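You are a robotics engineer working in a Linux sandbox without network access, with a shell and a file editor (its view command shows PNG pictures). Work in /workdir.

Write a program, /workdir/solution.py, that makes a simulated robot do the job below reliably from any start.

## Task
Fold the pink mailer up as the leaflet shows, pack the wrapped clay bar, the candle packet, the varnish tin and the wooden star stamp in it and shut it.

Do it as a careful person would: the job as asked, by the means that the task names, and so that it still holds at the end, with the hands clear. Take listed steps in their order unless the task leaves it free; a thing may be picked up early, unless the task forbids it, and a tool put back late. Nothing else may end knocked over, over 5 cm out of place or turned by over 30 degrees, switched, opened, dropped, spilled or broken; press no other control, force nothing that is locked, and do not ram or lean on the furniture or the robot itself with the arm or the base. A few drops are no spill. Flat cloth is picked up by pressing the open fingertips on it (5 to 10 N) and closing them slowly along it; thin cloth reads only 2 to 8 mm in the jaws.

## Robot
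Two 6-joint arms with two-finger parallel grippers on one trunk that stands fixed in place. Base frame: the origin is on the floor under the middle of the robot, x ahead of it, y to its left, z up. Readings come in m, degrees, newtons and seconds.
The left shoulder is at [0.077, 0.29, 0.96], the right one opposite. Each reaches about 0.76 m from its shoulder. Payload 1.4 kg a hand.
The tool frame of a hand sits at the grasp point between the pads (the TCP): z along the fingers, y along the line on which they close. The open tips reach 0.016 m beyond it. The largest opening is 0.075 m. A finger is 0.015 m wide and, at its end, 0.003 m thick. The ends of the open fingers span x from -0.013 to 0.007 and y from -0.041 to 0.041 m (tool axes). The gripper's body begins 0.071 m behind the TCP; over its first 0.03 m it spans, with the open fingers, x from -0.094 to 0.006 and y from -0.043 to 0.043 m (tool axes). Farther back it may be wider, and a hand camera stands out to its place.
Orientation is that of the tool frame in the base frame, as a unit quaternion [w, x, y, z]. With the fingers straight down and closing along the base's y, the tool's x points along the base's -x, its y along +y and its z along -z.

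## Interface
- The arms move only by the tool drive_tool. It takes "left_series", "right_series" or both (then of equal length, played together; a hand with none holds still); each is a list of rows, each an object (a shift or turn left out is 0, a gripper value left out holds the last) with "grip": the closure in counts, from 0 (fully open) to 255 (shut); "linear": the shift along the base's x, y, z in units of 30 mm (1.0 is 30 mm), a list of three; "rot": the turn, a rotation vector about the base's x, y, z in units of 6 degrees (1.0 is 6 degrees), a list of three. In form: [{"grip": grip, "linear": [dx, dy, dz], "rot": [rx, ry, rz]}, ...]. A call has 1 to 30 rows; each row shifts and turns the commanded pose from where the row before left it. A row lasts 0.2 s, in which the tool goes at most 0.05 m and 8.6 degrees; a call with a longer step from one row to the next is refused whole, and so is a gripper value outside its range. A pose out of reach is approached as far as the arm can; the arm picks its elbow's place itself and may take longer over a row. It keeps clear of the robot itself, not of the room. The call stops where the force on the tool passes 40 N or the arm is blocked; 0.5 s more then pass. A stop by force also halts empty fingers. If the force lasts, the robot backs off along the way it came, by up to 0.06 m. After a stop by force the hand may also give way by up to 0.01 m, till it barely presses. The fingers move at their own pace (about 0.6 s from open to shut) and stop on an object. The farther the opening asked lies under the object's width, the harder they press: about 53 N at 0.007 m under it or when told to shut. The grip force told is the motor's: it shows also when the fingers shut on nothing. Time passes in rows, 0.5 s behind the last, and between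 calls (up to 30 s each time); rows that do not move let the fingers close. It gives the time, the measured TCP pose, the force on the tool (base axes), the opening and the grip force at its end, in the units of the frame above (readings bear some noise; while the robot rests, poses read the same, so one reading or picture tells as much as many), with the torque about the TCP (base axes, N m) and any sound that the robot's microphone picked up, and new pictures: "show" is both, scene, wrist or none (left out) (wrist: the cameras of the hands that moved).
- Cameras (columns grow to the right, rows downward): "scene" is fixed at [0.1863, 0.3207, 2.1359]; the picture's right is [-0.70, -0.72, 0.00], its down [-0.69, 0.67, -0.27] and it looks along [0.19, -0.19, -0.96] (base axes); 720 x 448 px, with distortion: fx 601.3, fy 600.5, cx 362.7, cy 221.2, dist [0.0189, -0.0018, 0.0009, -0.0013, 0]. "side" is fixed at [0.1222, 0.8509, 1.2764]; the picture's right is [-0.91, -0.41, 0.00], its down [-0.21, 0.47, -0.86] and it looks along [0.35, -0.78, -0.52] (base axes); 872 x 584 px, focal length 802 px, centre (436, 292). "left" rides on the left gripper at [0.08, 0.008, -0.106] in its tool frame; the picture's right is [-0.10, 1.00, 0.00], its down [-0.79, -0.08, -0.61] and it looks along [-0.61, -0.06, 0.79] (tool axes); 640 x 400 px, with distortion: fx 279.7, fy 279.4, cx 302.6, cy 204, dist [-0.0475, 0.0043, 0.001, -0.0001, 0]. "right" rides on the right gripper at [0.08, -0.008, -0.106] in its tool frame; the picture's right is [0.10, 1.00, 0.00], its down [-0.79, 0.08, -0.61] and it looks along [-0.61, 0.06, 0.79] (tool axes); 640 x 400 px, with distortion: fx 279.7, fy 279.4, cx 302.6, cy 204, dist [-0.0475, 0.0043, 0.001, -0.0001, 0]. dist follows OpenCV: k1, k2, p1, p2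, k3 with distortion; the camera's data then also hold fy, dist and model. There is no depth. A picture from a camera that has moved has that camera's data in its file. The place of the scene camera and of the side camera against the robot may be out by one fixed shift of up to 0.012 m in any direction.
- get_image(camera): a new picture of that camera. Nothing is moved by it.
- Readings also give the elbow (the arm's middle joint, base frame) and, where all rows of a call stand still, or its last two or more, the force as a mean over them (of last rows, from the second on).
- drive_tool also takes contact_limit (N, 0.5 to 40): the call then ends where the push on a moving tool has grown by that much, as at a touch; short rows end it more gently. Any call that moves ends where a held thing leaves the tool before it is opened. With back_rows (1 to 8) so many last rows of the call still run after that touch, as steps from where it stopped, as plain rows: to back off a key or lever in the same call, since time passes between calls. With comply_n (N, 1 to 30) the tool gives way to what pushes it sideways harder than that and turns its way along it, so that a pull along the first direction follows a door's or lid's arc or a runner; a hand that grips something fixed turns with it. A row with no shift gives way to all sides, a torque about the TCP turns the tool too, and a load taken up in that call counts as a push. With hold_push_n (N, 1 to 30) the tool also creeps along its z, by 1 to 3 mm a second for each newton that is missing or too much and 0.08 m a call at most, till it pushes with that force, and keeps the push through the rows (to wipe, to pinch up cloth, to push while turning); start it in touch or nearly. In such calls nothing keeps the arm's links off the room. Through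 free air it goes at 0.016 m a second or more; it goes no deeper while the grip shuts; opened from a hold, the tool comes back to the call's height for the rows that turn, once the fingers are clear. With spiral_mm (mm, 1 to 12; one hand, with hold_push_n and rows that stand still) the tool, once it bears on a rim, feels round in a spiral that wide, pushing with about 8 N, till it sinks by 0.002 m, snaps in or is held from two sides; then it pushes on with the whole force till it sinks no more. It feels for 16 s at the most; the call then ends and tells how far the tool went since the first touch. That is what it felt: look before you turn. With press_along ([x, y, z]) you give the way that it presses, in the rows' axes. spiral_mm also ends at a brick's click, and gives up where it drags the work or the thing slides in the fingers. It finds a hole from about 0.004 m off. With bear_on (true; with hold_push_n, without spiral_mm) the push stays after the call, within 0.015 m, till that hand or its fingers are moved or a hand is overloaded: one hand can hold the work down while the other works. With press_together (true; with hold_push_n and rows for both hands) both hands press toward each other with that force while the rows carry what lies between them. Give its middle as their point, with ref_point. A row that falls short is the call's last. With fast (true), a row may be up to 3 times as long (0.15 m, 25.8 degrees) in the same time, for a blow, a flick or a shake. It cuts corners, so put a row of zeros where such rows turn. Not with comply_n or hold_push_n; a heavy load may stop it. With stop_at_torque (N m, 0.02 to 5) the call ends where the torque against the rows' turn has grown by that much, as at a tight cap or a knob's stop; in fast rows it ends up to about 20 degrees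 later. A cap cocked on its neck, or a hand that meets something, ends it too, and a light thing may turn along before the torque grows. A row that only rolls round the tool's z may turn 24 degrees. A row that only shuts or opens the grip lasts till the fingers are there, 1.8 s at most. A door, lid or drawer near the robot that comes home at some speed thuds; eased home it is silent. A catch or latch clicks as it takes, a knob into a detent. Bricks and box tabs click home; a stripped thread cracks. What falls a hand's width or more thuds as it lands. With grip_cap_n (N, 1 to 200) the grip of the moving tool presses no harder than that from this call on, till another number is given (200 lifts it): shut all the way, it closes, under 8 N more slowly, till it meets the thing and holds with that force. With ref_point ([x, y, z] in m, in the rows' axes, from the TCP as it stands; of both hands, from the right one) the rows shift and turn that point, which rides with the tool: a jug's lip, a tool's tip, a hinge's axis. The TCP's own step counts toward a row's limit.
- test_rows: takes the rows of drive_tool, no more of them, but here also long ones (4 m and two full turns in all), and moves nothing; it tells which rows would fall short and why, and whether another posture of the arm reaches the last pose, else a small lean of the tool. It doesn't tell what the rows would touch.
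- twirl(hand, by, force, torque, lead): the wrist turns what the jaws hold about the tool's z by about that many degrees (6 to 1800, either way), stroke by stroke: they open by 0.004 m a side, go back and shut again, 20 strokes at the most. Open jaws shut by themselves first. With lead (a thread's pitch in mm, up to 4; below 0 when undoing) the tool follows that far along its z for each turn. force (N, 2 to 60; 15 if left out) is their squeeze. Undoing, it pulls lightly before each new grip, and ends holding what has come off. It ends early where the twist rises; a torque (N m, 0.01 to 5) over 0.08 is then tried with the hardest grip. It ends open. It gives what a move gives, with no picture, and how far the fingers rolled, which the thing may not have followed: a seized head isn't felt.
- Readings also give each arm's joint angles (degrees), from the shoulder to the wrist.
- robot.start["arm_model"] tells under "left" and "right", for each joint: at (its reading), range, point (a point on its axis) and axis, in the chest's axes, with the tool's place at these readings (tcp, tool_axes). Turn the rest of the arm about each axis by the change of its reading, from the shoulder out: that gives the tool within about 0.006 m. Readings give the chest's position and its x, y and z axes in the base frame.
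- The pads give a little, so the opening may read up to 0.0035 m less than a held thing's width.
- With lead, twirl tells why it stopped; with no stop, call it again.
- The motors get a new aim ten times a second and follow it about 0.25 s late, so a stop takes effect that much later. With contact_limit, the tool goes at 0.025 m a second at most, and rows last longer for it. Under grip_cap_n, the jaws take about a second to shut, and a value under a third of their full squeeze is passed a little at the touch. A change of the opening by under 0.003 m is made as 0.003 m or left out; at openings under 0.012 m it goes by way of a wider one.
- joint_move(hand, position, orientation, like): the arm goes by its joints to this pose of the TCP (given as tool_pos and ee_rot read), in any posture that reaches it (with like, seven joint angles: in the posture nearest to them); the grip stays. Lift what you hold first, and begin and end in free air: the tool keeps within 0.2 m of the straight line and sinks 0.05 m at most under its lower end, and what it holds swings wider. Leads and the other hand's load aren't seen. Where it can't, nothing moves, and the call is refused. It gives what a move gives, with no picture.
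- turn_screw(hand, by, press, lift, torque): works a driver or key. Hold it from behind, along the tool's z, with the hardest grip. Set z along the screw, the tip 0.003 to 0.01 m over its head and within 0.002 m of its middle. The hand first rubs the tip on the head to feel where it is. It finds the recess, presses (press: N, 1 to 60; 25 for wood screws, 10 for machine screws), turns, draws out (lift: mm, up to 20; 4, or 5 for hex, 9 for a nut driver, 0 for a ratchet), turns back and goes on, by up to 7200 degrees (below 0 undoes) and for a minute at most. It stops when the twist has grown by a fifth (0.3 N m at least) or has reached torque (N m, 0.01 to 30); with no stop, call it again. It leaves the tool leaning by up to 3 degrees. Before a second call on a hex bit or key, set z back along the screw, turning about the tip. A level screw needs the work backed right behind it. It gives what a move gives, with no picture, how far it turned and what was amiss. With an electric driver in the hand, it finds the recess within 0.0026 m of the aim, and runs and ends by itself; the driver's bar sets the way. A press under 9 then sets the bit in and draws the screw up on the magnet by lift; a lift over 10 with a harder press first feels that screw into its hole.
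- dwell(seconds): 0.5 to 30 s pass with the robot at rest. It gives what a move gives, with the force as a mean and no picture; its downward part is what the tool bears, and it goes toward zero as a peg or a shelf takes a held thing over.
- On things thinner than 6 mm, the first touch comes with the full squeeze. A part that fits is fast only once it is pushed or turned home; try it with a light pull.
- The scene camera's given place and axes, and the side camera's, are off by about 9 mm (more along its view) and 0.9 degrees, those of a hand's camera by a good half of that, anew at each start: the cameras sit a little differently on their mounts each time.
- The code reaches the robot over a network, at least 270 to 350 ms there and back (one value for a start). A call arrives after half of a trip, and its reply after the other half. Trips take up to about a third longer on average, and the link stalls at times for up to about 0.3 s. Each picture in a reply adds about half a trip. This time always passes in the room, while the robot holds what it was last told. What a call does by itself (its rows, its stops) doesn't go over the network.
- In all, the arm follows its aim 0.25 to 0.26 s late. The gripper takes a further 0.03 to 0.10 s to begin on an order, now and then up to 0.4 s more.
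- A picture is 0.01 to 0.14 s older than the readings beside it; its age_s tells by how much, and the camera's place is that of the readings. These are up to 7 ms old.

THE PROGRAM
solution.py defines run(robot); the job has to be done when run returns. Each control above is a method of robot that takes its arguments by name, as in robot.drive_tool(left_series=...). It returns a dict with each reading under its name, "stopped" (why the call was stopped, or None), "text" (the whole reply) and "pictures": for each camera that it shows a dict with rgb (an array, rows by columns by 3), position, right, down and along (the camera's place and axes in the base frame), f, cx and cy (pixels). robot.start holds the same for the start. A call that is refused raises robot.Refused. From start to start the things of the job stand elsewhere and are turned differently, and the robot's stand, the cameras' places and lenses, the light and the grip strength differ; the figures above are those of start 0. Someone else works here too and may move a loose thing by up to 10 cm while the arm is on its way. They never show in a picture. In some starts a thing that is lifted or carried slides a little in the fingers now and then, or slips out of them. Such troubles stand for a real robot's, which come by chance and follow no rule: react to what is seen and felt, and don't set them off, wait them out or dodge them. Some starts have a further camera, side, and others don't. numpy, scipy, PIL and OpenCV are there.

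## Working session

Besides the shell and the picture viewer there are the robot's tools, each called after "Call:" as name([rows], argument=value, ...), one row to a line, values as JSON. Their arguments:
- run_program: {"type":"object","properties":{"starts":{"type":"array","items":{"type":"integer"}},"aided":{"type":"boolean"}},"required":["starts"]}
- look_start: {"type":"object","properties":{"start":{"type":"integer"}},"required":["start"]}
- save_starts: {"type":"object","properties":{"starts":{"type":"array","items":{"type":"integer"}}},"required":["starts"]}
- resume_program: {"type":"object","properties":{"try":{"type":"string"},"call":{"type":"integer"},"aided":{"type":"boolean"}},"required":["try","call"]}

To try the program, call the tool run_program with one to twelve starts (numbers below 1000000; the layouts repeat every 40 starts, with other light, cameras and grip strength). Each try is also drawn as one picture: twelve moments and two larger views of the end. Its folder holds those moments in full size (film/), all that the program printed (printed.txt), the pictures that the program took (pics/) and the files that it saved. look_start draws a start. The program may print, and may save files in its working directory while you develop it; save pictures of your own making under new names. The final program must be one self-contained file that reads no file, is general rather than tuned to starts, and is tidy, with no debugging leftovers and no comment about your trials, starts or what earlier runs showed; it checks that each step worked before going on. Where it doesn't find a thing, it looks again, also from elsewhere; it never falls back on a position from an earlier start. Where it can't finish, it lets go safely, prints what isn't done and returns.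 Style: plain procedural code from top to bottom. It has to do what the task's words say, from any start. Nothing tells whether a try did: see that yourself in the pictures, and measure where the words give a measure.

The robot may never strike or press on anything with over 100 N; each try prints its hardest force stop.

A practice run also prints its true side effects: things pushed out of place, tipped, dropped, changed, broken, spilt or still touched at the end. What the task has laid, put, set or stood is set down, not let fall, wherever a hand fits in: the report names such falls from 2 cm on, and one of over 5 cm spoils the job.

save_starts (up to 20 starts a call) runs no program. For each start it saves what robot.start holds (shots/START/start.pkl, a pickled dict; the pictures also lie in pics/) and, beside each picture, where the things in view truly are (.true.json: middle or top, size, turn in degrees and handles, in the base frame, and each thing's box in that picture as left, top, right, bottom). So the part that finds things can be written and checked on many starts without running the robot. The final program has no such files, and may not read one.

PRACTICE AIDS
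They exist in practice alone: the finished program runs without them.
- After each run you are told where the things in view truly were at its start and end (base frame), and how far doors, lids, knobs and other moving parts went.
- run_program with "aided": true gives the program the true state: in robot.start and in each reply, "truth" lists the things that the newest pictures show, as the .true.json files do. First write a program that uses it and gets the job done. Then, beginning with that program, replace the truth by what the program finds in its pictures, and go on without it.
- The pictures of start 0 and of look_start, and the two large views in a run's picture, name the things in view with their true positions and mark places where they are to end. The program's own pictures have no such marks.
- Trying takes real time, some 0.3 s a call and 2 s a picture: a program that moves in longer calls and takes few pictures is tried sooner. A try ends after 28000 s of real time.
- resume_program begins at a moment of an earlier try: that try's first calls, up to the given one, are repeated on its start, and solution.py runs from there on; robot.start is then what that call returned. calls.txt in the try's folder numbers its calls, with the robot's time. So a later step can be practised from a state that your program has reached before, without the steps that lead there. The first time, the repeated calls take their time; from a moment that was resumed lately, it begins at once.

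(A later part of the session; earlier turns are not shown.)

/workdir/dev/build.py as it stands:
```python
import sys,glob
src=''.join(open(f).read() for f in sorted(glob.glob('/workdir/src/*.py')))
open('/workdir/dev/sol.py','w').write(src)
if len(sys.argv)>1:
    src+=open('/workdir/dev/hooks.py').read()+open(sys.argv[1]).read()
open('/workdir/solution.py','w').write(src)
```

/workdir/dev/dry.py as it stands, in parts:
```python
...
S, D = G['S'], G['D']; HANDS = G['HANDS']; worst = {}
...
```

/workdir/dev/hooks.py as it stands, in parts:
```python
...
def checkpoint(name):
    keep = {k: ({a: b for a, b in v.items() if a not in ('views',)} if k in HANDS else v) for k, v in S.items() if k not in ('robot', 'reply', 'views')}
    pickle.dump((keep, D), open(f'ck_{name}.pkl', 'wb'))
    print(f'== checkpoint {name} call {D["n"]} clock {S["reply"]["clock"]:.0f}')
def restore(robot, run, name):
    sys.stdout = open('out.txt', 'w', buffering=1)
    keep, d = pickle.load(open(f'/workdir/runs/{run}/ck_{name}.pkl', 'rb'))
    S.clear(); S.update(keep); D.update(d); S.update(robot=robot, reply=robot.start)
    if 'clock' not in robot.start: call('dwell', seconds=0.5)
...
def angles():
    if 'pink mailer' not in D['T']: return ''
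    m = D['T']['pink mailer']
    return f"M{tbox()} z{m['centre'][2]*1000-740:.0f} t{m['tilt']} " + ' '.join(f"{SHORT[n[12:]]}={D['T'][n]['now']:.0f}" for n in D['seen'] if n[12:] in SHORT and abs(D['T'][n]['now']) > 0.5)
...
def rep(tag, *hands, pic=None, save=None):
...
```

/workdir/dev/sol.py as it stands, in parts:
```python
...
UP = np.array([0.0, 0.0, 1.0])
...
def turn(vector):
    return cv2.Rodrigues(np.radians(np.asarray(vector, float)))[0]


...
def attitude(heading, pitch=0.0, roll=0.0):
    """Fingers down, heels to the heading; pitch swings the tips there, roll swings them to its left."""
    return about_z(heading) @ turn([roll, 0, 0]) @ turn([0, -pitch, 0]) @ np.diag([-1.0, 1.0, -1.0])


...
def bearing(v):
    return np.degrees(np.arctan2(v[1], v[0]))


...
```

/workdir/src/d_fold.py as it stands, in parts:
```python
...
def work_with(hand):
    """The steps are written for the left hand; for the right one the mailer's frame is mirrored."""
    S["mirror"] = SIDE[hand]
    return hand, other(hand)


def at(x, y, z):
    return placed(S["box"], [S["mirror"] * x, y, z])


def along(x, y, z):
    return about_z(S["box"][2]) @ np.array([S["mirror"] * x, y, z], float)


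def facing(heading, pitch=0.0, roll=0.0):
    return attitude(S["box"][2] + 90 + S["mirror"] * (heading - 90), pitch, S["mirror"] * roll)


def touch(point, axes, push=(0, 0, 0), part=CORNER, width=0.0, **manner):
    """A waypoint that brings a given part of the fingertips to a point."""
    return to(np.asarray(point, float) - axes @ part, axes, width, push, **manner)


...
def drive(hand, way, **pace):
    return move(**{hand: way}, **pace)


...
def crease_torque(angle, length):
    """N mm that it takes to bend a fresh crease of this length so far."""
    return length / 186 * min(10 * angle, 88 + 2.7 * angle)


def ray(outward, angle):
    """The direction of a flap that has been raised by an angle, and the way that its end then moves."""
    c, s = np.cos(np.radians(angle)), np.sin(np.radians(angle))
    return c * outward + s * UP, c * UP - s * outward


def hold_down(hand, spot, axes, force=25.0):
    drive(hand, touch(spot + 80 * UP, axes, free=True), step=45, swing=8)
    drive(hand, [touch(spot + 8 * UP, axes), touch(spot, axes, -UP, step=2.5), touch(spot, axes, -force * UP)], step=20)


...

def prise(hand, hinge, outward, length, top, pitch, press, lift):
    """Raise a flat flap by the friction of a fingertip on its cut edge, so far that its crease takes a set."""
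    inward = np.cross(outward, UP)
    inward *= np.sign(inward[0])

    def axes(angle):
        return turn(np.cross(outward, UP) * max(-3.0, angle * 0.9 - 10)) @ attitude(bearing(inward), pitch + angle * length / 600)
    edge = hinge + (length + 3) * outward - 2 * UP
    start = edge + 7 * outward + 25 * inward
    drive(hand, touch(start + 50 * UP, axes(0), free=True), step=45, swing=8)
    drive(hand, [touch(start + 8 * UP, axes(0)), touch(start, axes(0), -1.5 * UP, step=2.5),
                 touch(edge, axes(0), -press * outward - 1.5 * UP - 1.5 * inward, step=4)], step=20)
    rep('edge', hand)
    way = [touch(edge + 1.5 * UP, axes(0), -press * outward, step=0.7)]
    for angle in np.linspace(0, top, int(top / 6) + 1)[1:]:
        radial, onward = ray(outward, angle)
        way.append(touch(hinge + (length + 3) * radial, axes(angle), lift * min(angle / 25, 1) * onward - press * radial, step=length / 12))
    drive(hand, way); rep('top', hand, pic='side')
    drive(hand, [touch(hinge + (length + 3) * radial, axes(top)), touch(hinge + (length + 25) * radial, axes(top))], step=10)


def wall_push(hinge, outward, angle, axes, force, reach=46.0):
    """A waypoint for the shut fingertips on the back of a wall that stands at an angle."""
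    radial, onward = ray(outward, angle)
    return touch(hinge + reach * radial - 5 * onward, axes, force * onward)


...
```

Call:
resume_program(try="027_start13", call=57, aided=true)

```text
start 13: the program crashed; ended at 147 s after 11 calls; force stops 1, the hardest at 40 N; side effects: kit box is still touched; kit box flap is still touched; picture: runs/032_start13/film.png
truly, at the start (base frame, m): pink mailer middle [0.466, -0.103, 0.741], turned -84.0 degrees; wrapped clay bar middle [0.591, 0.197, 0.749], turned 14.0 degrees; pink mailer inside top [0.47, -0.103, 0.743], turned -84.0 degrees; candle packet middle [0.428, 0.214, 0.749], turned 76.0 degrees; varnish tin middle [0.506, -0.365, 0.749], turned 58.0 degrees; wooden star stamp middle [0.551, -0.446, 0.749], turned -12.0 degrees; pink mailer right front ear middle [0.393, -0.226, 0.741], turned to -0.0 degrees (shut 90.0, open 0.0); pink mailer front wall middle [0.381, -0.112, 0.741], turned to 0.0 degrees (shut 90.0, open 0.0); pink mailer right outer wall middle [0.478, -0.225, 0.741], turned to -0.0 degrees (shut 90.0, open 0.0); pink mailer right wall top middle [0.482, -0.258, 0.741], turned to 0.0 degrees (shut 90.0, open 0.0); pink mailer right inner wall middle [0.485, -0.29, 0.741], turned to 0.0 degrees (shut 90.0, open 0.0); pink mailer left front ear middle [0.37, 0.003, 0.741], turned to -0.0 degrees (shut 90.0, open 0.0); pink mailer right back ear middle [0.562, -0.209, 0.741], turned to 0.0 degrees (shut 90.0, open 0.0); pink mailer left wall top middle [0.45, 0.052, 0.741], turned to 0.0 degrees (shut 90.0, open 0.0); pink mailer left outer wall middle [0.454, 0.019, 0.741], turned to -0.0 degrees (shut 90.0, open 0.0); pink mailer left inner wall middle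 [0.447, 0.084, 0.741], turned to 0.0 degrees (shut 90.0, open 0.0)
truly, at the end (base frame, m): pink mailer middle [0.479, -0.072, 0.741], turned 2.0 degrees; wrapped clay bar middle [0.586, 0.223, 0.749], turned -13.0 degrees; pink mailer inside top [0.479, -0.068, 0.743], turned 2.0 degrees; candle packet middle [0.402, 0.223, 0.749], turned 48.0 degrees; varnish tin middle [0.506, -0.365, 0.749], turned 58.0 degrees; wooden star stamp middle [0.551, -0.446, 0.749], turned -12.0 degrees; pink mailer tuck flap middle [0.471, 0.179, 0.749], turned to 0.5 degrees (shut 90.0, open 0.0); pink mailer front wall middle [0.481, -0.157, 0.742], turned to 0.6 degrees (shut 90.0, open 0.0); pink mailer right front ear middle [0.596, -0.153, 0.742], turned to 0.4 degrees (shut 90.0, open 0.0); pink mailer right outer wall middle [0.602, -0.068, 0.742], turned to 0.9 degrees (shut 90.0, open 0.0); pink mailer lid middle [0.473, 0.099, 0.744], turned to 2.9 degrees (shut 90.0, open 0.0); pink mailer back wall middle [0.476, 0.014, 0.741], turned to -0.0 degrees (shut 90.0, open 0.0); pink mailer right wall top middle [0.634, -0.067, 0.742], turned to -0.0 degrees (shut 90.0, open 0.0); pink mailer right back ear middle [0.591, 0.016, 0.742], turned to 0.5 degrees (shut 90.0, open 0.0); pink mailer left front ear middle [0.367, -0.16, 0.742], turned to 0.4 degrees (shut 90.0, open 0.0); pink mailer left lid wing middle [0.37, 0.096, 0.744], turned to 0.5 degrees (shut 90.0, open 0.0)
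truly, parts that move: pink mailer right front ear turns from 90 (shut) to 0 (open) degrees: -0 at the start, -0 to 0.4 on the way, 0.4 at the end; pink mailer front wall turns from 90 (shut) to 0 (open) degrees: 0 at the start, 0 to 0.6 on the way, 0.6 at the end; pink mailer right outer wall turns from 90 (shut) to 0 (open) degrees: -0 at the start, -0 to 0.9 on the way, 0.9 at the end; pink mailer right wall top turns from 90 (shut) to 0 (open) degrees: 0 at the start, -0.1 to 0 on the way, -0 at the end; pink mailer right inner wall turns from 90 (shut) to 0 (open) degrees: 0 at the start, 0 to 0.1 on the way, 0.1 at the end; pink mailer left front ear turns from 90 (shut) to 0 (open) degrees: -0 at the start, -0 to 0.4 on the way, 0.4 at the end; pink mailer right back ear turns from 90 (shut) to 0 (open) degrees: 0 at the start, 0 to 0.5 on the way, 0.5 at the end; pink mailer left wall top turns from 90 (shut) to 0 (open) degrees: 0 at the start, 0 to 0 on the way, 0 at the end
Traceback (most recent call last):
  File "solution.py", line 868, in run
    drive(hand, [T(start + 30 * UP, axes(0), free=True),T(start + 8 * UP, axes(0)), T(start, axes(0), -1.5 * UP, step=2.5),
    ~~~~~^^^^^^^^^^^^^^^^^^^^^^^^^^^^^^^^^^^^^^^^^^^^^^^^^^^^^^^^^^^^^^^^^^^^^^^^^^^^^^^^^^^^^^^^^^^^^^^^^^^^^^^^^^^^^^^^^^
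  File "solution.py", line 693, in drive
    return move(**{hand: way}, **pace)
  File "solution.py", line 242, in move
    return send(aims, show)
  File "solution.py", line 855, in send
    if not ok and not D.get('tolerant'): raise RuntimeError('move fell short')
                                         ^^^^^^^^^^^^^^^^^^^^^^^^^^^^^^^^^^^^^
RuntimeError: move fell short
```

```bash
cd /workdir; cat runs/032*/out.txt
```

```text
[58] edge (22, 9, 4, 0.9, 40) |l [-13.2 257.6   4.5] e[ 1.4 -0.5 -0.6] F[-1 -4 -4] R[ 4  3 -1] w40 | 
[60]   4 3 B=3 |l [-13.  255.9  22.9] e[ 1.6 -1.4  1.4] F[ 0 -5 -4] R[ 1  3 -1] w40 | 
[61]   12  LID=7 B=7 |l [-12.9 250.8  50.3] e[ 1.8 -1.8  0.6] F[-3 -4  8] R[ 0  4 -2] w40 | 
[62]   18  LID=10 B=10 |l [-13.5 244.2  71. ] e[ 1.4 -2.2  0.6] F[-4 -4 10] R[ 0  3 -2] w40 | 
[63]   24  LID=13 B=13 |l [-13.9 235.8  89.4] e[ 1.1 -2.3 -1. ] F[-4 -4  9] R[ 0  4 -2] w40 | 
[64]   30  LID=19 B=15 |l [-13.6 224.2 108.2] e[ 1.5 -3.6 -1.1] F[-3 -4  5] R[-1  4 -1] w40 | 
[65]   37 2 TK=1 |l [-15.5 190.4 119.8] e[ -0.3 -22.8  -9.9] F[-3 -1  5] R[-2  2  0] w40 | 
[67]  | M[481. -66.  -1.] z1 t0 TK=1 LID=2
   ! 68 drive_tool stops so far: 1, the hardest at 40 N stopped in row 17 (right hand): the force on the tool passed its limit at 40 N (the readings are from after the stop); the commanded pose is now the measured one
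```

```bash
cd /workdir; export OMP_NUM_THREADS=1 OPENBLAS_NUM_THREADS=1
python3 - <<'E'
s=open('src/d_fold.py').read()
a=s.index("def prise"); b=s.index("def wall_push")
s=s[:a]+'''def scoop(hand, edge, outward, press=4.5, width=50.0):
    """Get a finger under the cut edge of a flat flap; gives the means to place that finger.

    The fingertip is set flat against the edge and rocked on one corner, so that the other corner
    lifts the card by friction. Then the finger leans back and slips in."""
    lengthwise = np.cross(outward, UP)
    side = np.sign(lengthwise[0])

    def finger(point, pitch, lean, push=(0, 0, 0), toe=0.0, **manner):
        axes = turn(-lean * lengthwise) @ attitude(bearing(side * lengthwise) - side * toe, pitch)
        return touch(point, axes, push, np.array([7.0, side * width / 2, 0.0]), width, **manner)
    start = edge + 7 * outward + 25 * side * lengthwise
    firm = -press * outward - 1.5 * UP
    drive(hand, finger(start + 50 * UP, 0, 12, toe=5, free=True), step=45, swing=8)
    way = [finger(start + 8 * UP, 0, 12, toe=5), finger(start, 0, 12, -1.5 * UP, 5, step=2.5),
           finger(edge + outward, 0, 12, firm - 1.5 * side * lengthwise, 5, step=4),
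           finger(edge + outward, 12, 14, firm, 5), finger(edge + 0.5 * UP, 22, 25, firm),
           finger(edge - 2 * outward + 2 * UP, 25, 42, firm), finger(edge - 12 * outward + 7 * UP, 25, 45, -3 * outward + UP, step=2)]
    drive(hand, way[:3], step=20, swing=3, show='wrist'); rep(f'edge {angles()}', hand); snap(hand, 's2')
    for k in range(3, 7): drive(hand, way[k], swing=3, show='wrist'); rep(f'{k} {angles()}', hand); snap(hand, f's{k}')
    return finger


'''+s[b:]
s=s.replace("force=25.0","force=18.0")
open('src/d_fold.py','w').write(s)
E
cat >> dev/hooks.py <<'E'
def snap(cam, name):
    if cam in S['reply']['pictures']: cv2.imwrite(name + '.png', S['reply']['pictures'][cam]['rgb'][:, :, ::-1])
E
cat > dev/e3.py <<'E'
def run(robot):
    restore(robot,'026_start13','B')
    holder, hand = work_with('left')
    hold_down(holder, at(0,15,3), facing(0,15,-35)); rep('hold',holder)
    checkpoint('hold')
    hinge, out = at(-55,-56.5,1.5), along(0,-1,0)
    finger=scoop(hand, at(-55,-115.2,0), out)
    for a in (25,45,60):
        radial,onward=ray(out,a)
        drive(hand,finger(hinge+46*radial-4*onward,25,45,crease_torque(a,186)/50*onward),step=5,show='wrist'); rep(f'{a} {angles()}',hand)
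    rep('',pic='side',save='Q')
E
python3 dev/build.py dev/e3.py; python3 dev/dry.py
```

```text
rows 70
```

Call:
resume_program(try="026_start13", call=55, aided=true)

```text
start 13: the program ran to its end; ended at 146 s after 12 calls; force stops 0; side effects: kit box is still touched; picture: runs/033_start13/film.png
truly, at the start (base frame, m): pink mailer middle [0.466, -0.103, 0.741], turned -84.0 degrees; wrapped clay bar middle [0.591, 0.197, 0.749], turned 14.0 degrees; pink mailer inside top [0.47, -0.103, 0.743], turned -84.0 degrees; candle packet middle [0.428, 0.214, 0.749], turned 76.0 degrees; varnish tin middle [0.506, -0.365, 0.749], turned 58.0 degrees; wooden star stamp middle [0.551, -0.446, 0.749], turned -12.0 degrees; pink mailer right front ear middle [0.393, -0.226, 0.741], turned to -0.0 degrees (shut 90.0, open 0.0); pink mailer front wall middle [0.381, -0.112, 0.741], turned to 0.0 degrees (shut 90.0, open 0.0); pink mailer right outer wall middle [0.478, -0.225, 0.741], turned to -0.0 degrees (shut 90.0, open 0.0); pink mailer right wall top middle [0.482, -0.258, 0.741], turned to 0.0 degrees (shut 90.0, open 0.0); pink mailer right inner wall middle [0.485, -0.29, 0.741], turned to 0.0 degrees (shut 90.0, open 0.0); pink mailer left front ear middle [0.37, 0.003, 0.741], turned to -0.0 degrees (shut 90.0, open 0.0); pink mailer right back ear middle [0.562, -0.209, 0.741], turned to 0.0 degrees (shut 90.0, open 0.0); pink mailer left wall top middle [0.45, 0.052, 0.741], turned to 0.0 degrees (shut 90.0, open 0.0); pink mailer left outer wall middle [0.454, 0.019, 0.741], turned to -0.0 degrees (shut 90.0, open 0.0); pink mailer left inner wall middle [0.447, 0.084, 0.741], turned to 0.0 degrees (shut 90.0, open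 0.0)
truly, at the end (base frame, m): pink mailer middle [0.481, -0.065, 0.741], turned -1.0 degrees; wrapped clay bar middle [0.586, 0.223, 0.749], turned -13.0 degrees; pink mailer inside top [0.481, -0.061, 0.743], turned -1.0 degrees; candle packet middle [0.407, 0.221, 0.749], turned 54.0 degrees; varnish tin middle [0.506, -0.365, 0.749], turned 58.0 degrees; wooden star stamp middle [0.551, -0.446, 0.749], turned -12.0 degrees; pink mailer back wall middle [0.483, 0.021, 0.741], turned to 0.0 degrees (shut 90.0, open 0.0); pink mailer front wall middle [0.479, -0.151, 0.742], turned to 0.9 degrees (shut 90.0, open 0.0); pink mailer left front ear middle [0.365, -0.147, 0.742], turned to 0.2 degrees (shut 90.0, open 0.0); pink mailer left outer wall middle [0.358, -0.062, 0.742], turned to 0.0 degrees (shut 90.0, open 0.0); pink mailer right outer wall middle [0.604, -0.068, 0.742], turned to 0.0 degrees (shut 90.0, open 0.0); pink mailer left back ear middle [0.368, 0.022, 0.742], turned to 0.2 degrees (shut 90.0, open 0.0); pink mailer right back ear middle [0.598, 0.017, 0.742], turned to 0.2 degrees (shut 90.0, open 0.0); pink mailer lid middle [0.485, 0.105, 0.742], turned to -0.0 degrees (shut 90.0, open 0.0); pink mailer left wall top middle [0.325, -0.062, 0.742], turned to -0.0 degrees (shut 90.0, open 0.0); pink mailer right wall top middle [0.637, -0.068, 0.742], turned to -0.1 degrees (shut 90.0, open 0.0)
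truly, parts that move: pink mailer right front ear turns from 90 (shut) to 0 (open) degrees: -0 at the start, -0 to -0 on the way, 0 at the end; pink mailer front wall turns from 90 (shut) to 0 (open) degrees: 0 at the start, 0 to 1 on the way, 0.9 at the end; pink mailer right outer wall turns from 90 (shut) to 0 (open) degrees: -0 at the start, -0 to -0 on the way, 0 at the end; pink mailer right wall top turns from 90 (shut) to 0 (open) degrees: 0 at the start, -0.1 to 0 on the way, -0.1 at the end; pink mailer right inner wall turns from 90 (shut) to 0 (open) degrees: 0 at the start, 0 to 0.1 on the way, 0.1 at the end; pink mailer left front ear turns from 90 (shut) to 0 (open) degrees: -0 at the start, -0 to 0.2 on the way, 0.2 at the end; pink mailer right back ear turns from 90 (shut) to 0 (open) degrees: 0 at the start, 0 to 0.2 on the way, 0.2 at the end; pink mailer left wall top turns from 90 (shut) to 0 (open) degrees: 0 at the start, 0 to 0 on the way, -0 at the end
```

```bash
cd /workdir; cat runs/033*/out.txt
```

```text
[57] hold |l [ 0.2 19.7  0. ] e[-5.5  3.8 -4.1] F[  0  -1 -18] R[-2  3 21] w0 | 
== checkpoint hold call 57 clock 126
[59] edge M[481. -65.  -1.] z1 t0  |r [-44.4 -87.1   7.5] e[5.9 4.2 2.3] F[-2  5 -5] R[ 3 -4  1] w50 | 
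[60] 3 M[481. -65.  -1.] z1 t0  |r [-54.3 -87.7   9.4] e[-3.8  4.2  1.9] F[ 2  5 -6] R[ 1 -3  1] w50 | 
[61] 4 M[481. -65.  -1.] z1 t0  |r [-51.9 -90.4  15.1] e[-3.3  3.3  1.7] F[0 3 3] R[ 0 -2  2] w50 | 
[62] 5 M[481. -65.  -1.] z1 t0 F=1 |r [-52.2 -95.1  19.9] e[-3.4  1.5 -1. ] F[0 3 2] R[-1 -3  4] w50 | 
[63] 6 M[481. -65.  -1.] z1 t0 F=1 |r [-51.8 -94.3  20.9] e[-3.1 -6.6 -5.8] F[0 5 3] R[-1 -7  4] w50 | 
[64] 25 M[481. -65.  -1.] z1 t0 F=1 |r [-49.  -81.1  43.8] e[-0.2  3.2  6.8] F[0 1 1] R[ 0  1 -1] w50 | 
[65] 45 M[481. -65.  -1.] z1 t0 F=1 |r [-40.5 -66.9  66.8] e[ 8.2  9.4 15.8] F[-1  1  0] R[-1  0 -1] w50 | 
[66] 60 M[481. -65.  -1.] z1 t0 F=1 |r [-40.6 -53.9  77.4] e[ 8.1 13.5 18.4] F[0 2 0] R[-1  0 -1] w50 | 
[67]  | M[481. -65.  -1.] z1 t0 F=1
```

```bash
cd /workdir && wc -l src/*.py dev/*.py
```

```text
   319 src/a_core.py
    29 src/a_shape.py
   228 src/b_see.py
    72 src/c_survey.py
   135 src/d_fold.py
     6 dev/build.py
    36 dev/dry.py
    13 dev/e1.py
     9 dev/e2.py
    11 dev/e3.py
    77 dev/hooks.py
   139 dev/lib.py
    14 dev/mosaic.py
    11 dev/off.py
   783 dev/sol.py
    13 dev/t1.py
     5 dev/t10.py
    24 dev/t11.py
    16 dev/t12.py
    10 dev/t13.py
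     9 dev/t2.py
    36 dev/t3.py
    23 dev/t4.py
    11 dev/t5.py
    22 dev/t6.py
     8 dev/t7.py
     9 dev/t8.py
    14 dev/t9.py
    74 dev/vis.py
  2156 total
```

```bash
cd /workdir && cat src/a_core.py src/a_shape.py
```

```text
"""Fold the pink mailer, pack the four things in it and shut it.

Lengths are in millimetres and angles in degrees throughout. The mailer's own frame has its
origin on the table under the middle of its floor, x to its right wall and y to its lid.
"""
import cv2
import numpy as np

HANDS = ("left", "right")
TABLE = 740.0
CARD = 3.0
UP = np.array([0.0, 0.0, 1.0])
S = {}


class GiveUp(Exception):
    """The job cannot go on; the text says what is not done."""


# ---------------------------------------------------------------- rotations

def turn(vector):
    return cv2.Rodrigues(np.radians(np.asarray(vector, float)))[0]


def turn_of(matrix):
    return np.degrees(cv2.Rodrigues(np.ascontiguousarray(matrix))[0].ravel())


def about_z(angle):
    return turn([0, 0, angle])


def wrap(angle):
    return (angle + 180) % 360 - 180


def unit(v):
    return np.asarray(v, float) / np.linalg.norm(v)


def square_up(matrix):
    u, _, v = np.linalg.svd(matrix)
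    return u @ v


def from_quaternion(q):
    sine = np.linalg.norm(q[1:])
    return turn(np.array(q[1:]) / max(sine, 1e-9) * 2 * np.degrees(np.arctan2(sine, q[0])))


def to_quaternion(matrix):
    v = np.radians(turn_of(matrix))
    angle = max(np.linalg.norm(v), 1e-9)
    return [float(np.cos(angle / 2))] + [float(x) for x in v / angle * np.sin(angle / 2)]


def attitude(heading, pitch=0.0, roll=0.0):
    """Fingers down, heels to the heading; pitch swings the tips there, roll swings them to its left."""
    return about_z(heading) @ turn([roll, 0, 0]) @ turn([0, -pitch, 0]) @ np.diag([-1.0, 1.0, -1.0])


# ---------------------------------------------------------------- the arms

JOINTS = [0, 1, 3, 4, 5, 6]
STIFFNESS = np.array([80.0, 80.0, 80.0, 10.0, 10.0, 10.0])       # N m per radian
DEAD_BAND = np.array([0.25, 1.3, 0.9, 0.9, 0.75, 0.55])          # lag that friction causes
SAG = np.array([0.0, 0.07, 0.1, 0.6, 0.6, 0.0])                  # degrees per N m of weight
LINK_MASS = np.array([1.47, 0.98, 0.47, 0.4, 0.6])
TIP = np.array([0.0, 0.0, 16.0])
OPEN = 75.0
# Calibration: joint offsets, turn and shift of the base, turn and shift of the hand's camera.
CAL_SPREAD = np.array([1.2, 1.2, 0.8, 2.8, 1.2, 4.0, 0.5, 0.8, 1.0, 7, 5, 2, 0.35, 0.35, 0.35, 5, 5, 5])


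def read_joints(hand):
    """The joint angles, refined with the finer reading of the tool's pose."""
    reply = S["reply"]
    place = np.array(reply[hand + "_tool_pos"]) * 1000
    q = np.array(reply[hand + "_joint angles"])[JOINTS]
    finer = solve(S[hand], place, from_quaternion(reply[hand + "_ee_rot"]), q)[0]
    return q + np.clip(finer - q, -0.05, 0.05)


def set_up_arms(robot):
    S.clear()
    S.update(robot=robot, reply=robot.start)
    chest = np.array(robot.start["chest position"]) * 1000
    for hand in HANDS:
        model = robot.start["arm_model"][hand]
        axis = np.array(model["axis"])[JOINTS]
        S[hand] = arm = dict(
            at=np.array(model["at"])[JOINTS], limits=np.array(model["range"])[JOINTS],
            point=np.array(model["point"])[JOINTS] * 1000 + chest,
            axis=axis / np.linalg.norm(axis, axis=1)[:, None],
            tcp=np.array(model["tcp"]) * 1000 + chest, axes=square_up(np.array(model["tool_axes"]).T),
            cal=np.zeros(18), dead=DEAD_BAND.copy(), bias=np.zeros(6), drag=np.zeros(6),
            push=np.zeros(3), width=OPEN, lags=[])
        arm["q"] = read_joints(hand)
        arm["sent"] = chain(arm, arm["q"])[:2]
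        lens = robot.start["pictures"][hand]
        place, axes = arm["sent"]
        arm["mount"] = (axes.T @ (np.array(lens["position"]) * 1000 - place),
                        axes.T @ square_up(np.c_[lens["right"], lens["down"], lens["along"]]))


def chain(arm, q):
    """Place and axes of the TCP by the arm's model, and a point on each joint with its axis."""
    axes, shift = np.eye(3), np.zeros(3)
    points, lines = np.empty((6, 3)), np.empty((6, 3))
    for i in range(6):
        points[i], lines[i] = axes @ arm["point"][i] + shift, axes @ arm["axis"][i]
        axes = axes @ turn(arm["axis"][i] * (q[i] - arm["at"][i]))
        shift = points[i] - axes @ arm["point"][i]
    return axes @ arm["tcp"] + shift, axes @ arm["axes"], points, lines


def solve(arm, place, axes, q):
    """Joint angles near q that put the model's TCP there, and by how much they miss."""
    q = np.array(q, float)
    for _ in range(40):
        p, a, points, lines = chain(arm, q)
        miss = np.r_[place - p, np.radians(turn_of(axes @ a.T)) * 200]
        if np.linalg.norm(miss) < 0.01:
            break
        jacobian = np.vstack([np.cross(lines, p - points).T, lines.T * 200])
        step = jacobian.T @ np.linalg.solve(jacobian @ jacobian.T + 4 * np.eye(6), miss)
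        q += np.degrees(step * min(1, 0.3 / np.abs(step).max()))
    return q, np.linalg.norm(miss)


def sag(arm, q):
    _, axes, p, lines = chain(arm, q)
    centres = np.array([(p[1] + p[2]) / 2, (p[2] + p[3]) / 2, (p[3] + p[4]) / 2, p[4], p[5] + 20 * axes[:, 2]])
    torque = np.zeros(6)
    for j in range(1, 5):
        lever = LINK_MASS[j - 1:] @ (centres[j - 1:] - p[j]) / 1000
        torque[j] = 9.81 * (lever[0] * lines[j, 1] - lever[1] * lines[j, 0])
    return SAG * torque


BASE_PIVOT = np.array([430.0, 0.0, TABLE])


def true_pose(arm, q, cal=None):
    """Where the fingertips truly are at these readings, and the tool's axes."""
    cal = arm["cal"] if cal is None else cal
    place, axes = chain(arm, q + cal[:6] + sag(arm, q))[:2]
    base = turn(cal[6:9])
    return base @ (place + axes @ TIP - BASE_PIVOT) + BASE_PIVOT + cal[9:12], base @ axes


def camera_pose(arm, q, cal=None):
    cal = arm["cal"] if cal is None else cal
    tip, axes = true_pose(arm, q, cal)
    return tip + axes @ (arm["mount"][0] + cal[15:18] - TIP), axes @ turn(cal[12:15]) @ arm["mount"][1]


def joints_for(arm, tip, axes, near=None):
    """The readings at which the fingertips are truly there, and the room left to the joints' ends."""
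    cal = arm["cal"]
    base = turn(cal[6:9])
    axes = base.T @ axes
    place = base.T @ (tip - BASE_PIVOT - cal[9:12]) + BASE_PIVOT - axes @ TIP
    if near is None:
        wrist = place - axes @ [44.0, 0.0, 166.0] - arm["point"][0]
        bearing = np.degrees(np.arctan2(wrist[1], wrist[0]))
        heel = np.degrees(np.arctan2(-axes[1, 0], -axes[0, 0]))
        near = np.array([bearing * arm["axis"][0, 2], 45.0, 95.0, 30.0, 90.0, 0.0])
        near[5] = -wrap(heel - bearing) * arm["axis"][0, 2]
    q, miss = solve(arm, place, axes, near)
    q = q - cal[:6] - sag(arm, q - cal[:6])
    room = np.minimum(q - arm["limits"][:, 0], arm["limits"][:, 1] - q)
    room[2] -= 12
    return q, room.min() if miss < 0.1 else -90.0


def tip_now(hand):
    return true_pose(S[hand], read_joints(hand))


def tip_meant(hand):
    return true_pose(S[hand], S[hand]["q"])


# ---------------------------------------------------------------- moving

def to(tip=None, axes=None, width=None, push=(0, 0, 0), free=False, step=None):
    """A waypoint: place of the fingertips, tool axes, opening, and the force that the tips are to exert.

    A free waypoint is approached by the joints rather than along a line; step is its own pace."""
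    return dict(tip=tip, axes=axes, width=width, push=np.array(push, float), free=free, step=step)


def yield_of(arm, q, push):
    """How far the joints give under a force at the fingertips."""
    place, axes, points, lines = chain(arm, q)
    return np.degrees(np.cross(lines, place + axes @ TIP - points) @ push / 1000 / STIFFNESS)


def plan_leg(arm, start, goal, count):
    """The rows of one leg: joint angles, force and opening for each."""
    q, push, width = start
    tip, axes = true_pose(arm, q)
    end_tip = tip if goal["tip"] is None else np.asarray(goal["tip"], float)
    end_axes = axes if goal["axes"] is None else goal["axes"]
    width = width if goal["width"] is None else goal["width"]
    swing = turn_of(end_axes @ axes.T)
    end_q, room = joints_for(arm, end_tip, end_axes, None if goal["free"] else q)
    rows = []
    for k in np.arange(1, count + 1) / count:
        if goal["free"]:
            now = q + (end_q - q) * k
        else:
            now, left = joints_for(arm, tip + (end_tip - tip) * k, turn(swing * k) @ axes, rows[-1][0] if rows else q)
            room = min(room, left)
        rows.append((now, push + (goal["push"] - push) * k, width))
    if room < 0:
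        raise GiveUp("a pose that the job needs is out of reach")
    return rows


def leg_length(arm, start, goal, step, swing):
    poses = [true_pose(arm, start[0])] + [true_pose(arm, row[0]) for row in plan_leg(arm, start, goal, 3)]
    far = max(np.linalg.norm(b[0] - a[0]) for a, b in zip(poses, poses[1:])) * 3
    wide = max(np.linalg.norm(turn_of(b[1] @ a[1].T)) for a, b in zip(poses, poses[1:])) * 3
    firm = np.linalg.norm(goal["push"] - start[1]) / 4
    return int(np.ceil(max(far / (goal["step"] or step), wide / swing, firm, 1) - 1e-6))


def move(left=None, right=None, step=30.0, swing=7.0, rest=0, show=None):
    """Take one or both hands through their waypoints together; step and swing are the pace of a row."""
    ways = {hand: way if isinstance(way, list) else [way]
            for hand, way in zip(HANDS, (left, right)) if way is not None}
    plans = {hand: [(S[hand]["q"], S[hand]["push"], S[hand]["width"])] for hand in ways}
    for leg in range(max(map(len, ways.values()))):
        goals = {hand: way[leg] if leg < len(way) else to(push=way[-1]["push"]) for hand, way in ways.items()}
        count = max(leg_length(S[hand], plans[hand][-1], goals[hand], step, swing) for hand in ways)
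        for hand in ways:
            plans[hand] += plan_leg(S[hand], plans[hand][-1], goals[hand], count)
    aims = {hand: [aim_for(S[hand], *row) for row in plan[1:] + plan[-1:] * rest] for hand, plan in plans.items()}
    return send(aims, show)


def aim_for(arm, q, push, width):
    """The pose to command so that the soft joints come to q against friction and the force."""
    arm["drag"] = np.clip(arm["drag"] + (q - arm["q"]) / 0.15, -1, 1)
    arm.update(q=q, push=push, width=width)
    aim = q + arm["drag"] * arm["dead"] + arm["bias"] + yield_of(arm, q, push)
    arm["aim"] = np.clip(aim, arm["limits"][:, 0] + 0.5, arm["limits"][:, 1] - 0.5)
    return chain(arm, arm["aim"])[:2] + (width,)


def send(aims, show=None):
    series = {hand: [] for hand in aims}
    for poses in zip(*aims.values()):
        steps = [(place - S[hand]["sent"][0], turn_of(axes @ S[hand]["sent"][1].T))
                 for hand, (place, axes, _) in zip(aims, poses)]
        parts = int(max(max(np.linalg.norm(d) / 49.5, np.linalg.norm(r) / 8.5) for d, r in steps)) + 1
        for hand, (place, axes, width), (d, r) in zip(aims, poses, steps):
            series[hand] += [dict(linear=(d / parts / 30).tolist(), rot=(r / parts / 6).tolist(),
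                                  grip=int(round(255 * (1 - width / OPEN))))] * parts
            S[hand]["sent"] = (place, axes)
    total = len(next(iter(series.values())))
    for first in range(0, total, 30):
        extra = dict(show=show) if show and first + 30 >= total else {}
        reply = call("drive_tool", **{hand + "_series": rows[first:first + 30] for hand, rows in series.items()}, **extra)
        if reply["stopped"] or "out of reach" in reply["text"]:
            for hand in aims:
                take_stock(hand)
            return False
    return True


def call(name, **arguments):
    reply = getattr(S["robot"], name)(**arguments)
    if "clock" in reply:
        S["reply"] = reply
    return reply


def take_stock(hand):
    """After a move that was cut short, go on from where the arm is."""
    arm = S[hand]
    arm.update(q=read_joints(hand), push=np.zeros(3), drag=np.zeros(6))
    arm["sent"] = chain(arm, arm["q"])[:2]


def anchor(hand):
    """Set the commanded pose outright, in free air, so that the rows count from a known place."""
    arm = S[hand]
    place, axes = chain(arm, arm["q"])[:2]
    like = np.insert(arm["q"], 2, 0.0).tolist()
    call("joint_move", hand=hand, position=(place / 1000).tolist(), orientation=to_quaternion(axes), like=like)
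    arm.update(sent=(place, axes), aim=arm["q"].copy(), drag=np.zeros(6))


def learn_friction(hand):
    """Refit each joint's lag from the moves that ended in free air."""
    arm = S[hand]
    arm["lags"].append((arm["drag"].copy(), arm["aim"] - read_joints(hand)))
    drag, lag = (np.array(x) for x in zip(*arm["lags"][-24:]))
    for j in range(6):
        sure = np.abs(drag[:, j]) > 0.99
        rows = np.vstack([np.c_[drag[sure, j], np.ones(sure.sum())], np.eye(2)])
        arm["dead"][j], arm["bias"][j] = np.linalg.lstsq(rows, np.r_[lag[sure, j], DEAD_BAND[j], 0], rcond=None)[0]


def give_of(arm, q):
    """How far the fingertips give way for each newton, as a matrix."""
    place, axes, points, lines = chain(arm, q)
    levers = np.cross(lines, place + axes @ TIP - points)
    return levers.T @ (levers / STIFFNESS[:, None]) / 1000


def force_short(hand):
    """The further force that would bring the fingertips to where they are meant to be."""
    arm = S[hand]
    return np.linalg.solve(give_of(arm, arm["q"]) + 1.5 * np.eye(3), tip_meant(hand)[0] - tip_now(hand)[0])


# ---------------------------------------------------------------- the room that an arm takes up

def beads(start, end, first, last, count):
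    """A row of balls, each as place and radius."""
    return np.linspace([*start, first], [*end, last], count)


# In the tool's axes, from the fingertips: the gripper with its camera, and one finger at the middle.
GRIPPER = np.vstack([beads((-44, 0, -182), (-44, 0, -120), 32, 32, 3), beads((-5, 0, -150), (80, 0, -126), 9, 18, 4)]
                    + [beads((x, -30, -102), (x, 30, -102), 17, 17, 3) for x in (-80, -44, -8)])
FINGER = np.vstack([beads((0, 2, -5), (-4, 10, -72), 5, 12, 6), beads((-22, 4, -30), (-84, 9, -76), 6, 11, 5)])


def balls(arm, q, width, cal=None):
    """The arm as balls: upper arm, forearm, wrist, gripper and fingers."""
    place, axes, p, lines = chain(arm, q)
    forearm = unit(p[3] - p[2])
    bend = p[2] + 72 * turn(-42 * lines[2]) @ forearm
    out = np.sign(lines[4] @ (p[4] - p[5])) * lines[4]
    hand = np.vstack([GRIPPER, FINGER + [0, width / 2, 0, 0], FINGER * [1, -1, 1, 1] - [0, width / 2, 0, 0]])
    hand[:, :3] = place + (hand[:, :3] + TIP) @ axes.T
    return np.vstack([beads(p[1], p[2], 42, 42, 6), beads(bend, p[3], 40, 34, 7),
                      beads(p[3], p[4] - 40 * out, 34, 34, 3), beads(p[4] + 10 * out, p[4] + 28 * out, 36, 36, 2), hand])


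def gap_between(a, b):
    return np.linalg.norm(a[:, None, :3] - b[None, :, :3], axis=2) - a[:, None, 3] - b[None, :, 3]
```

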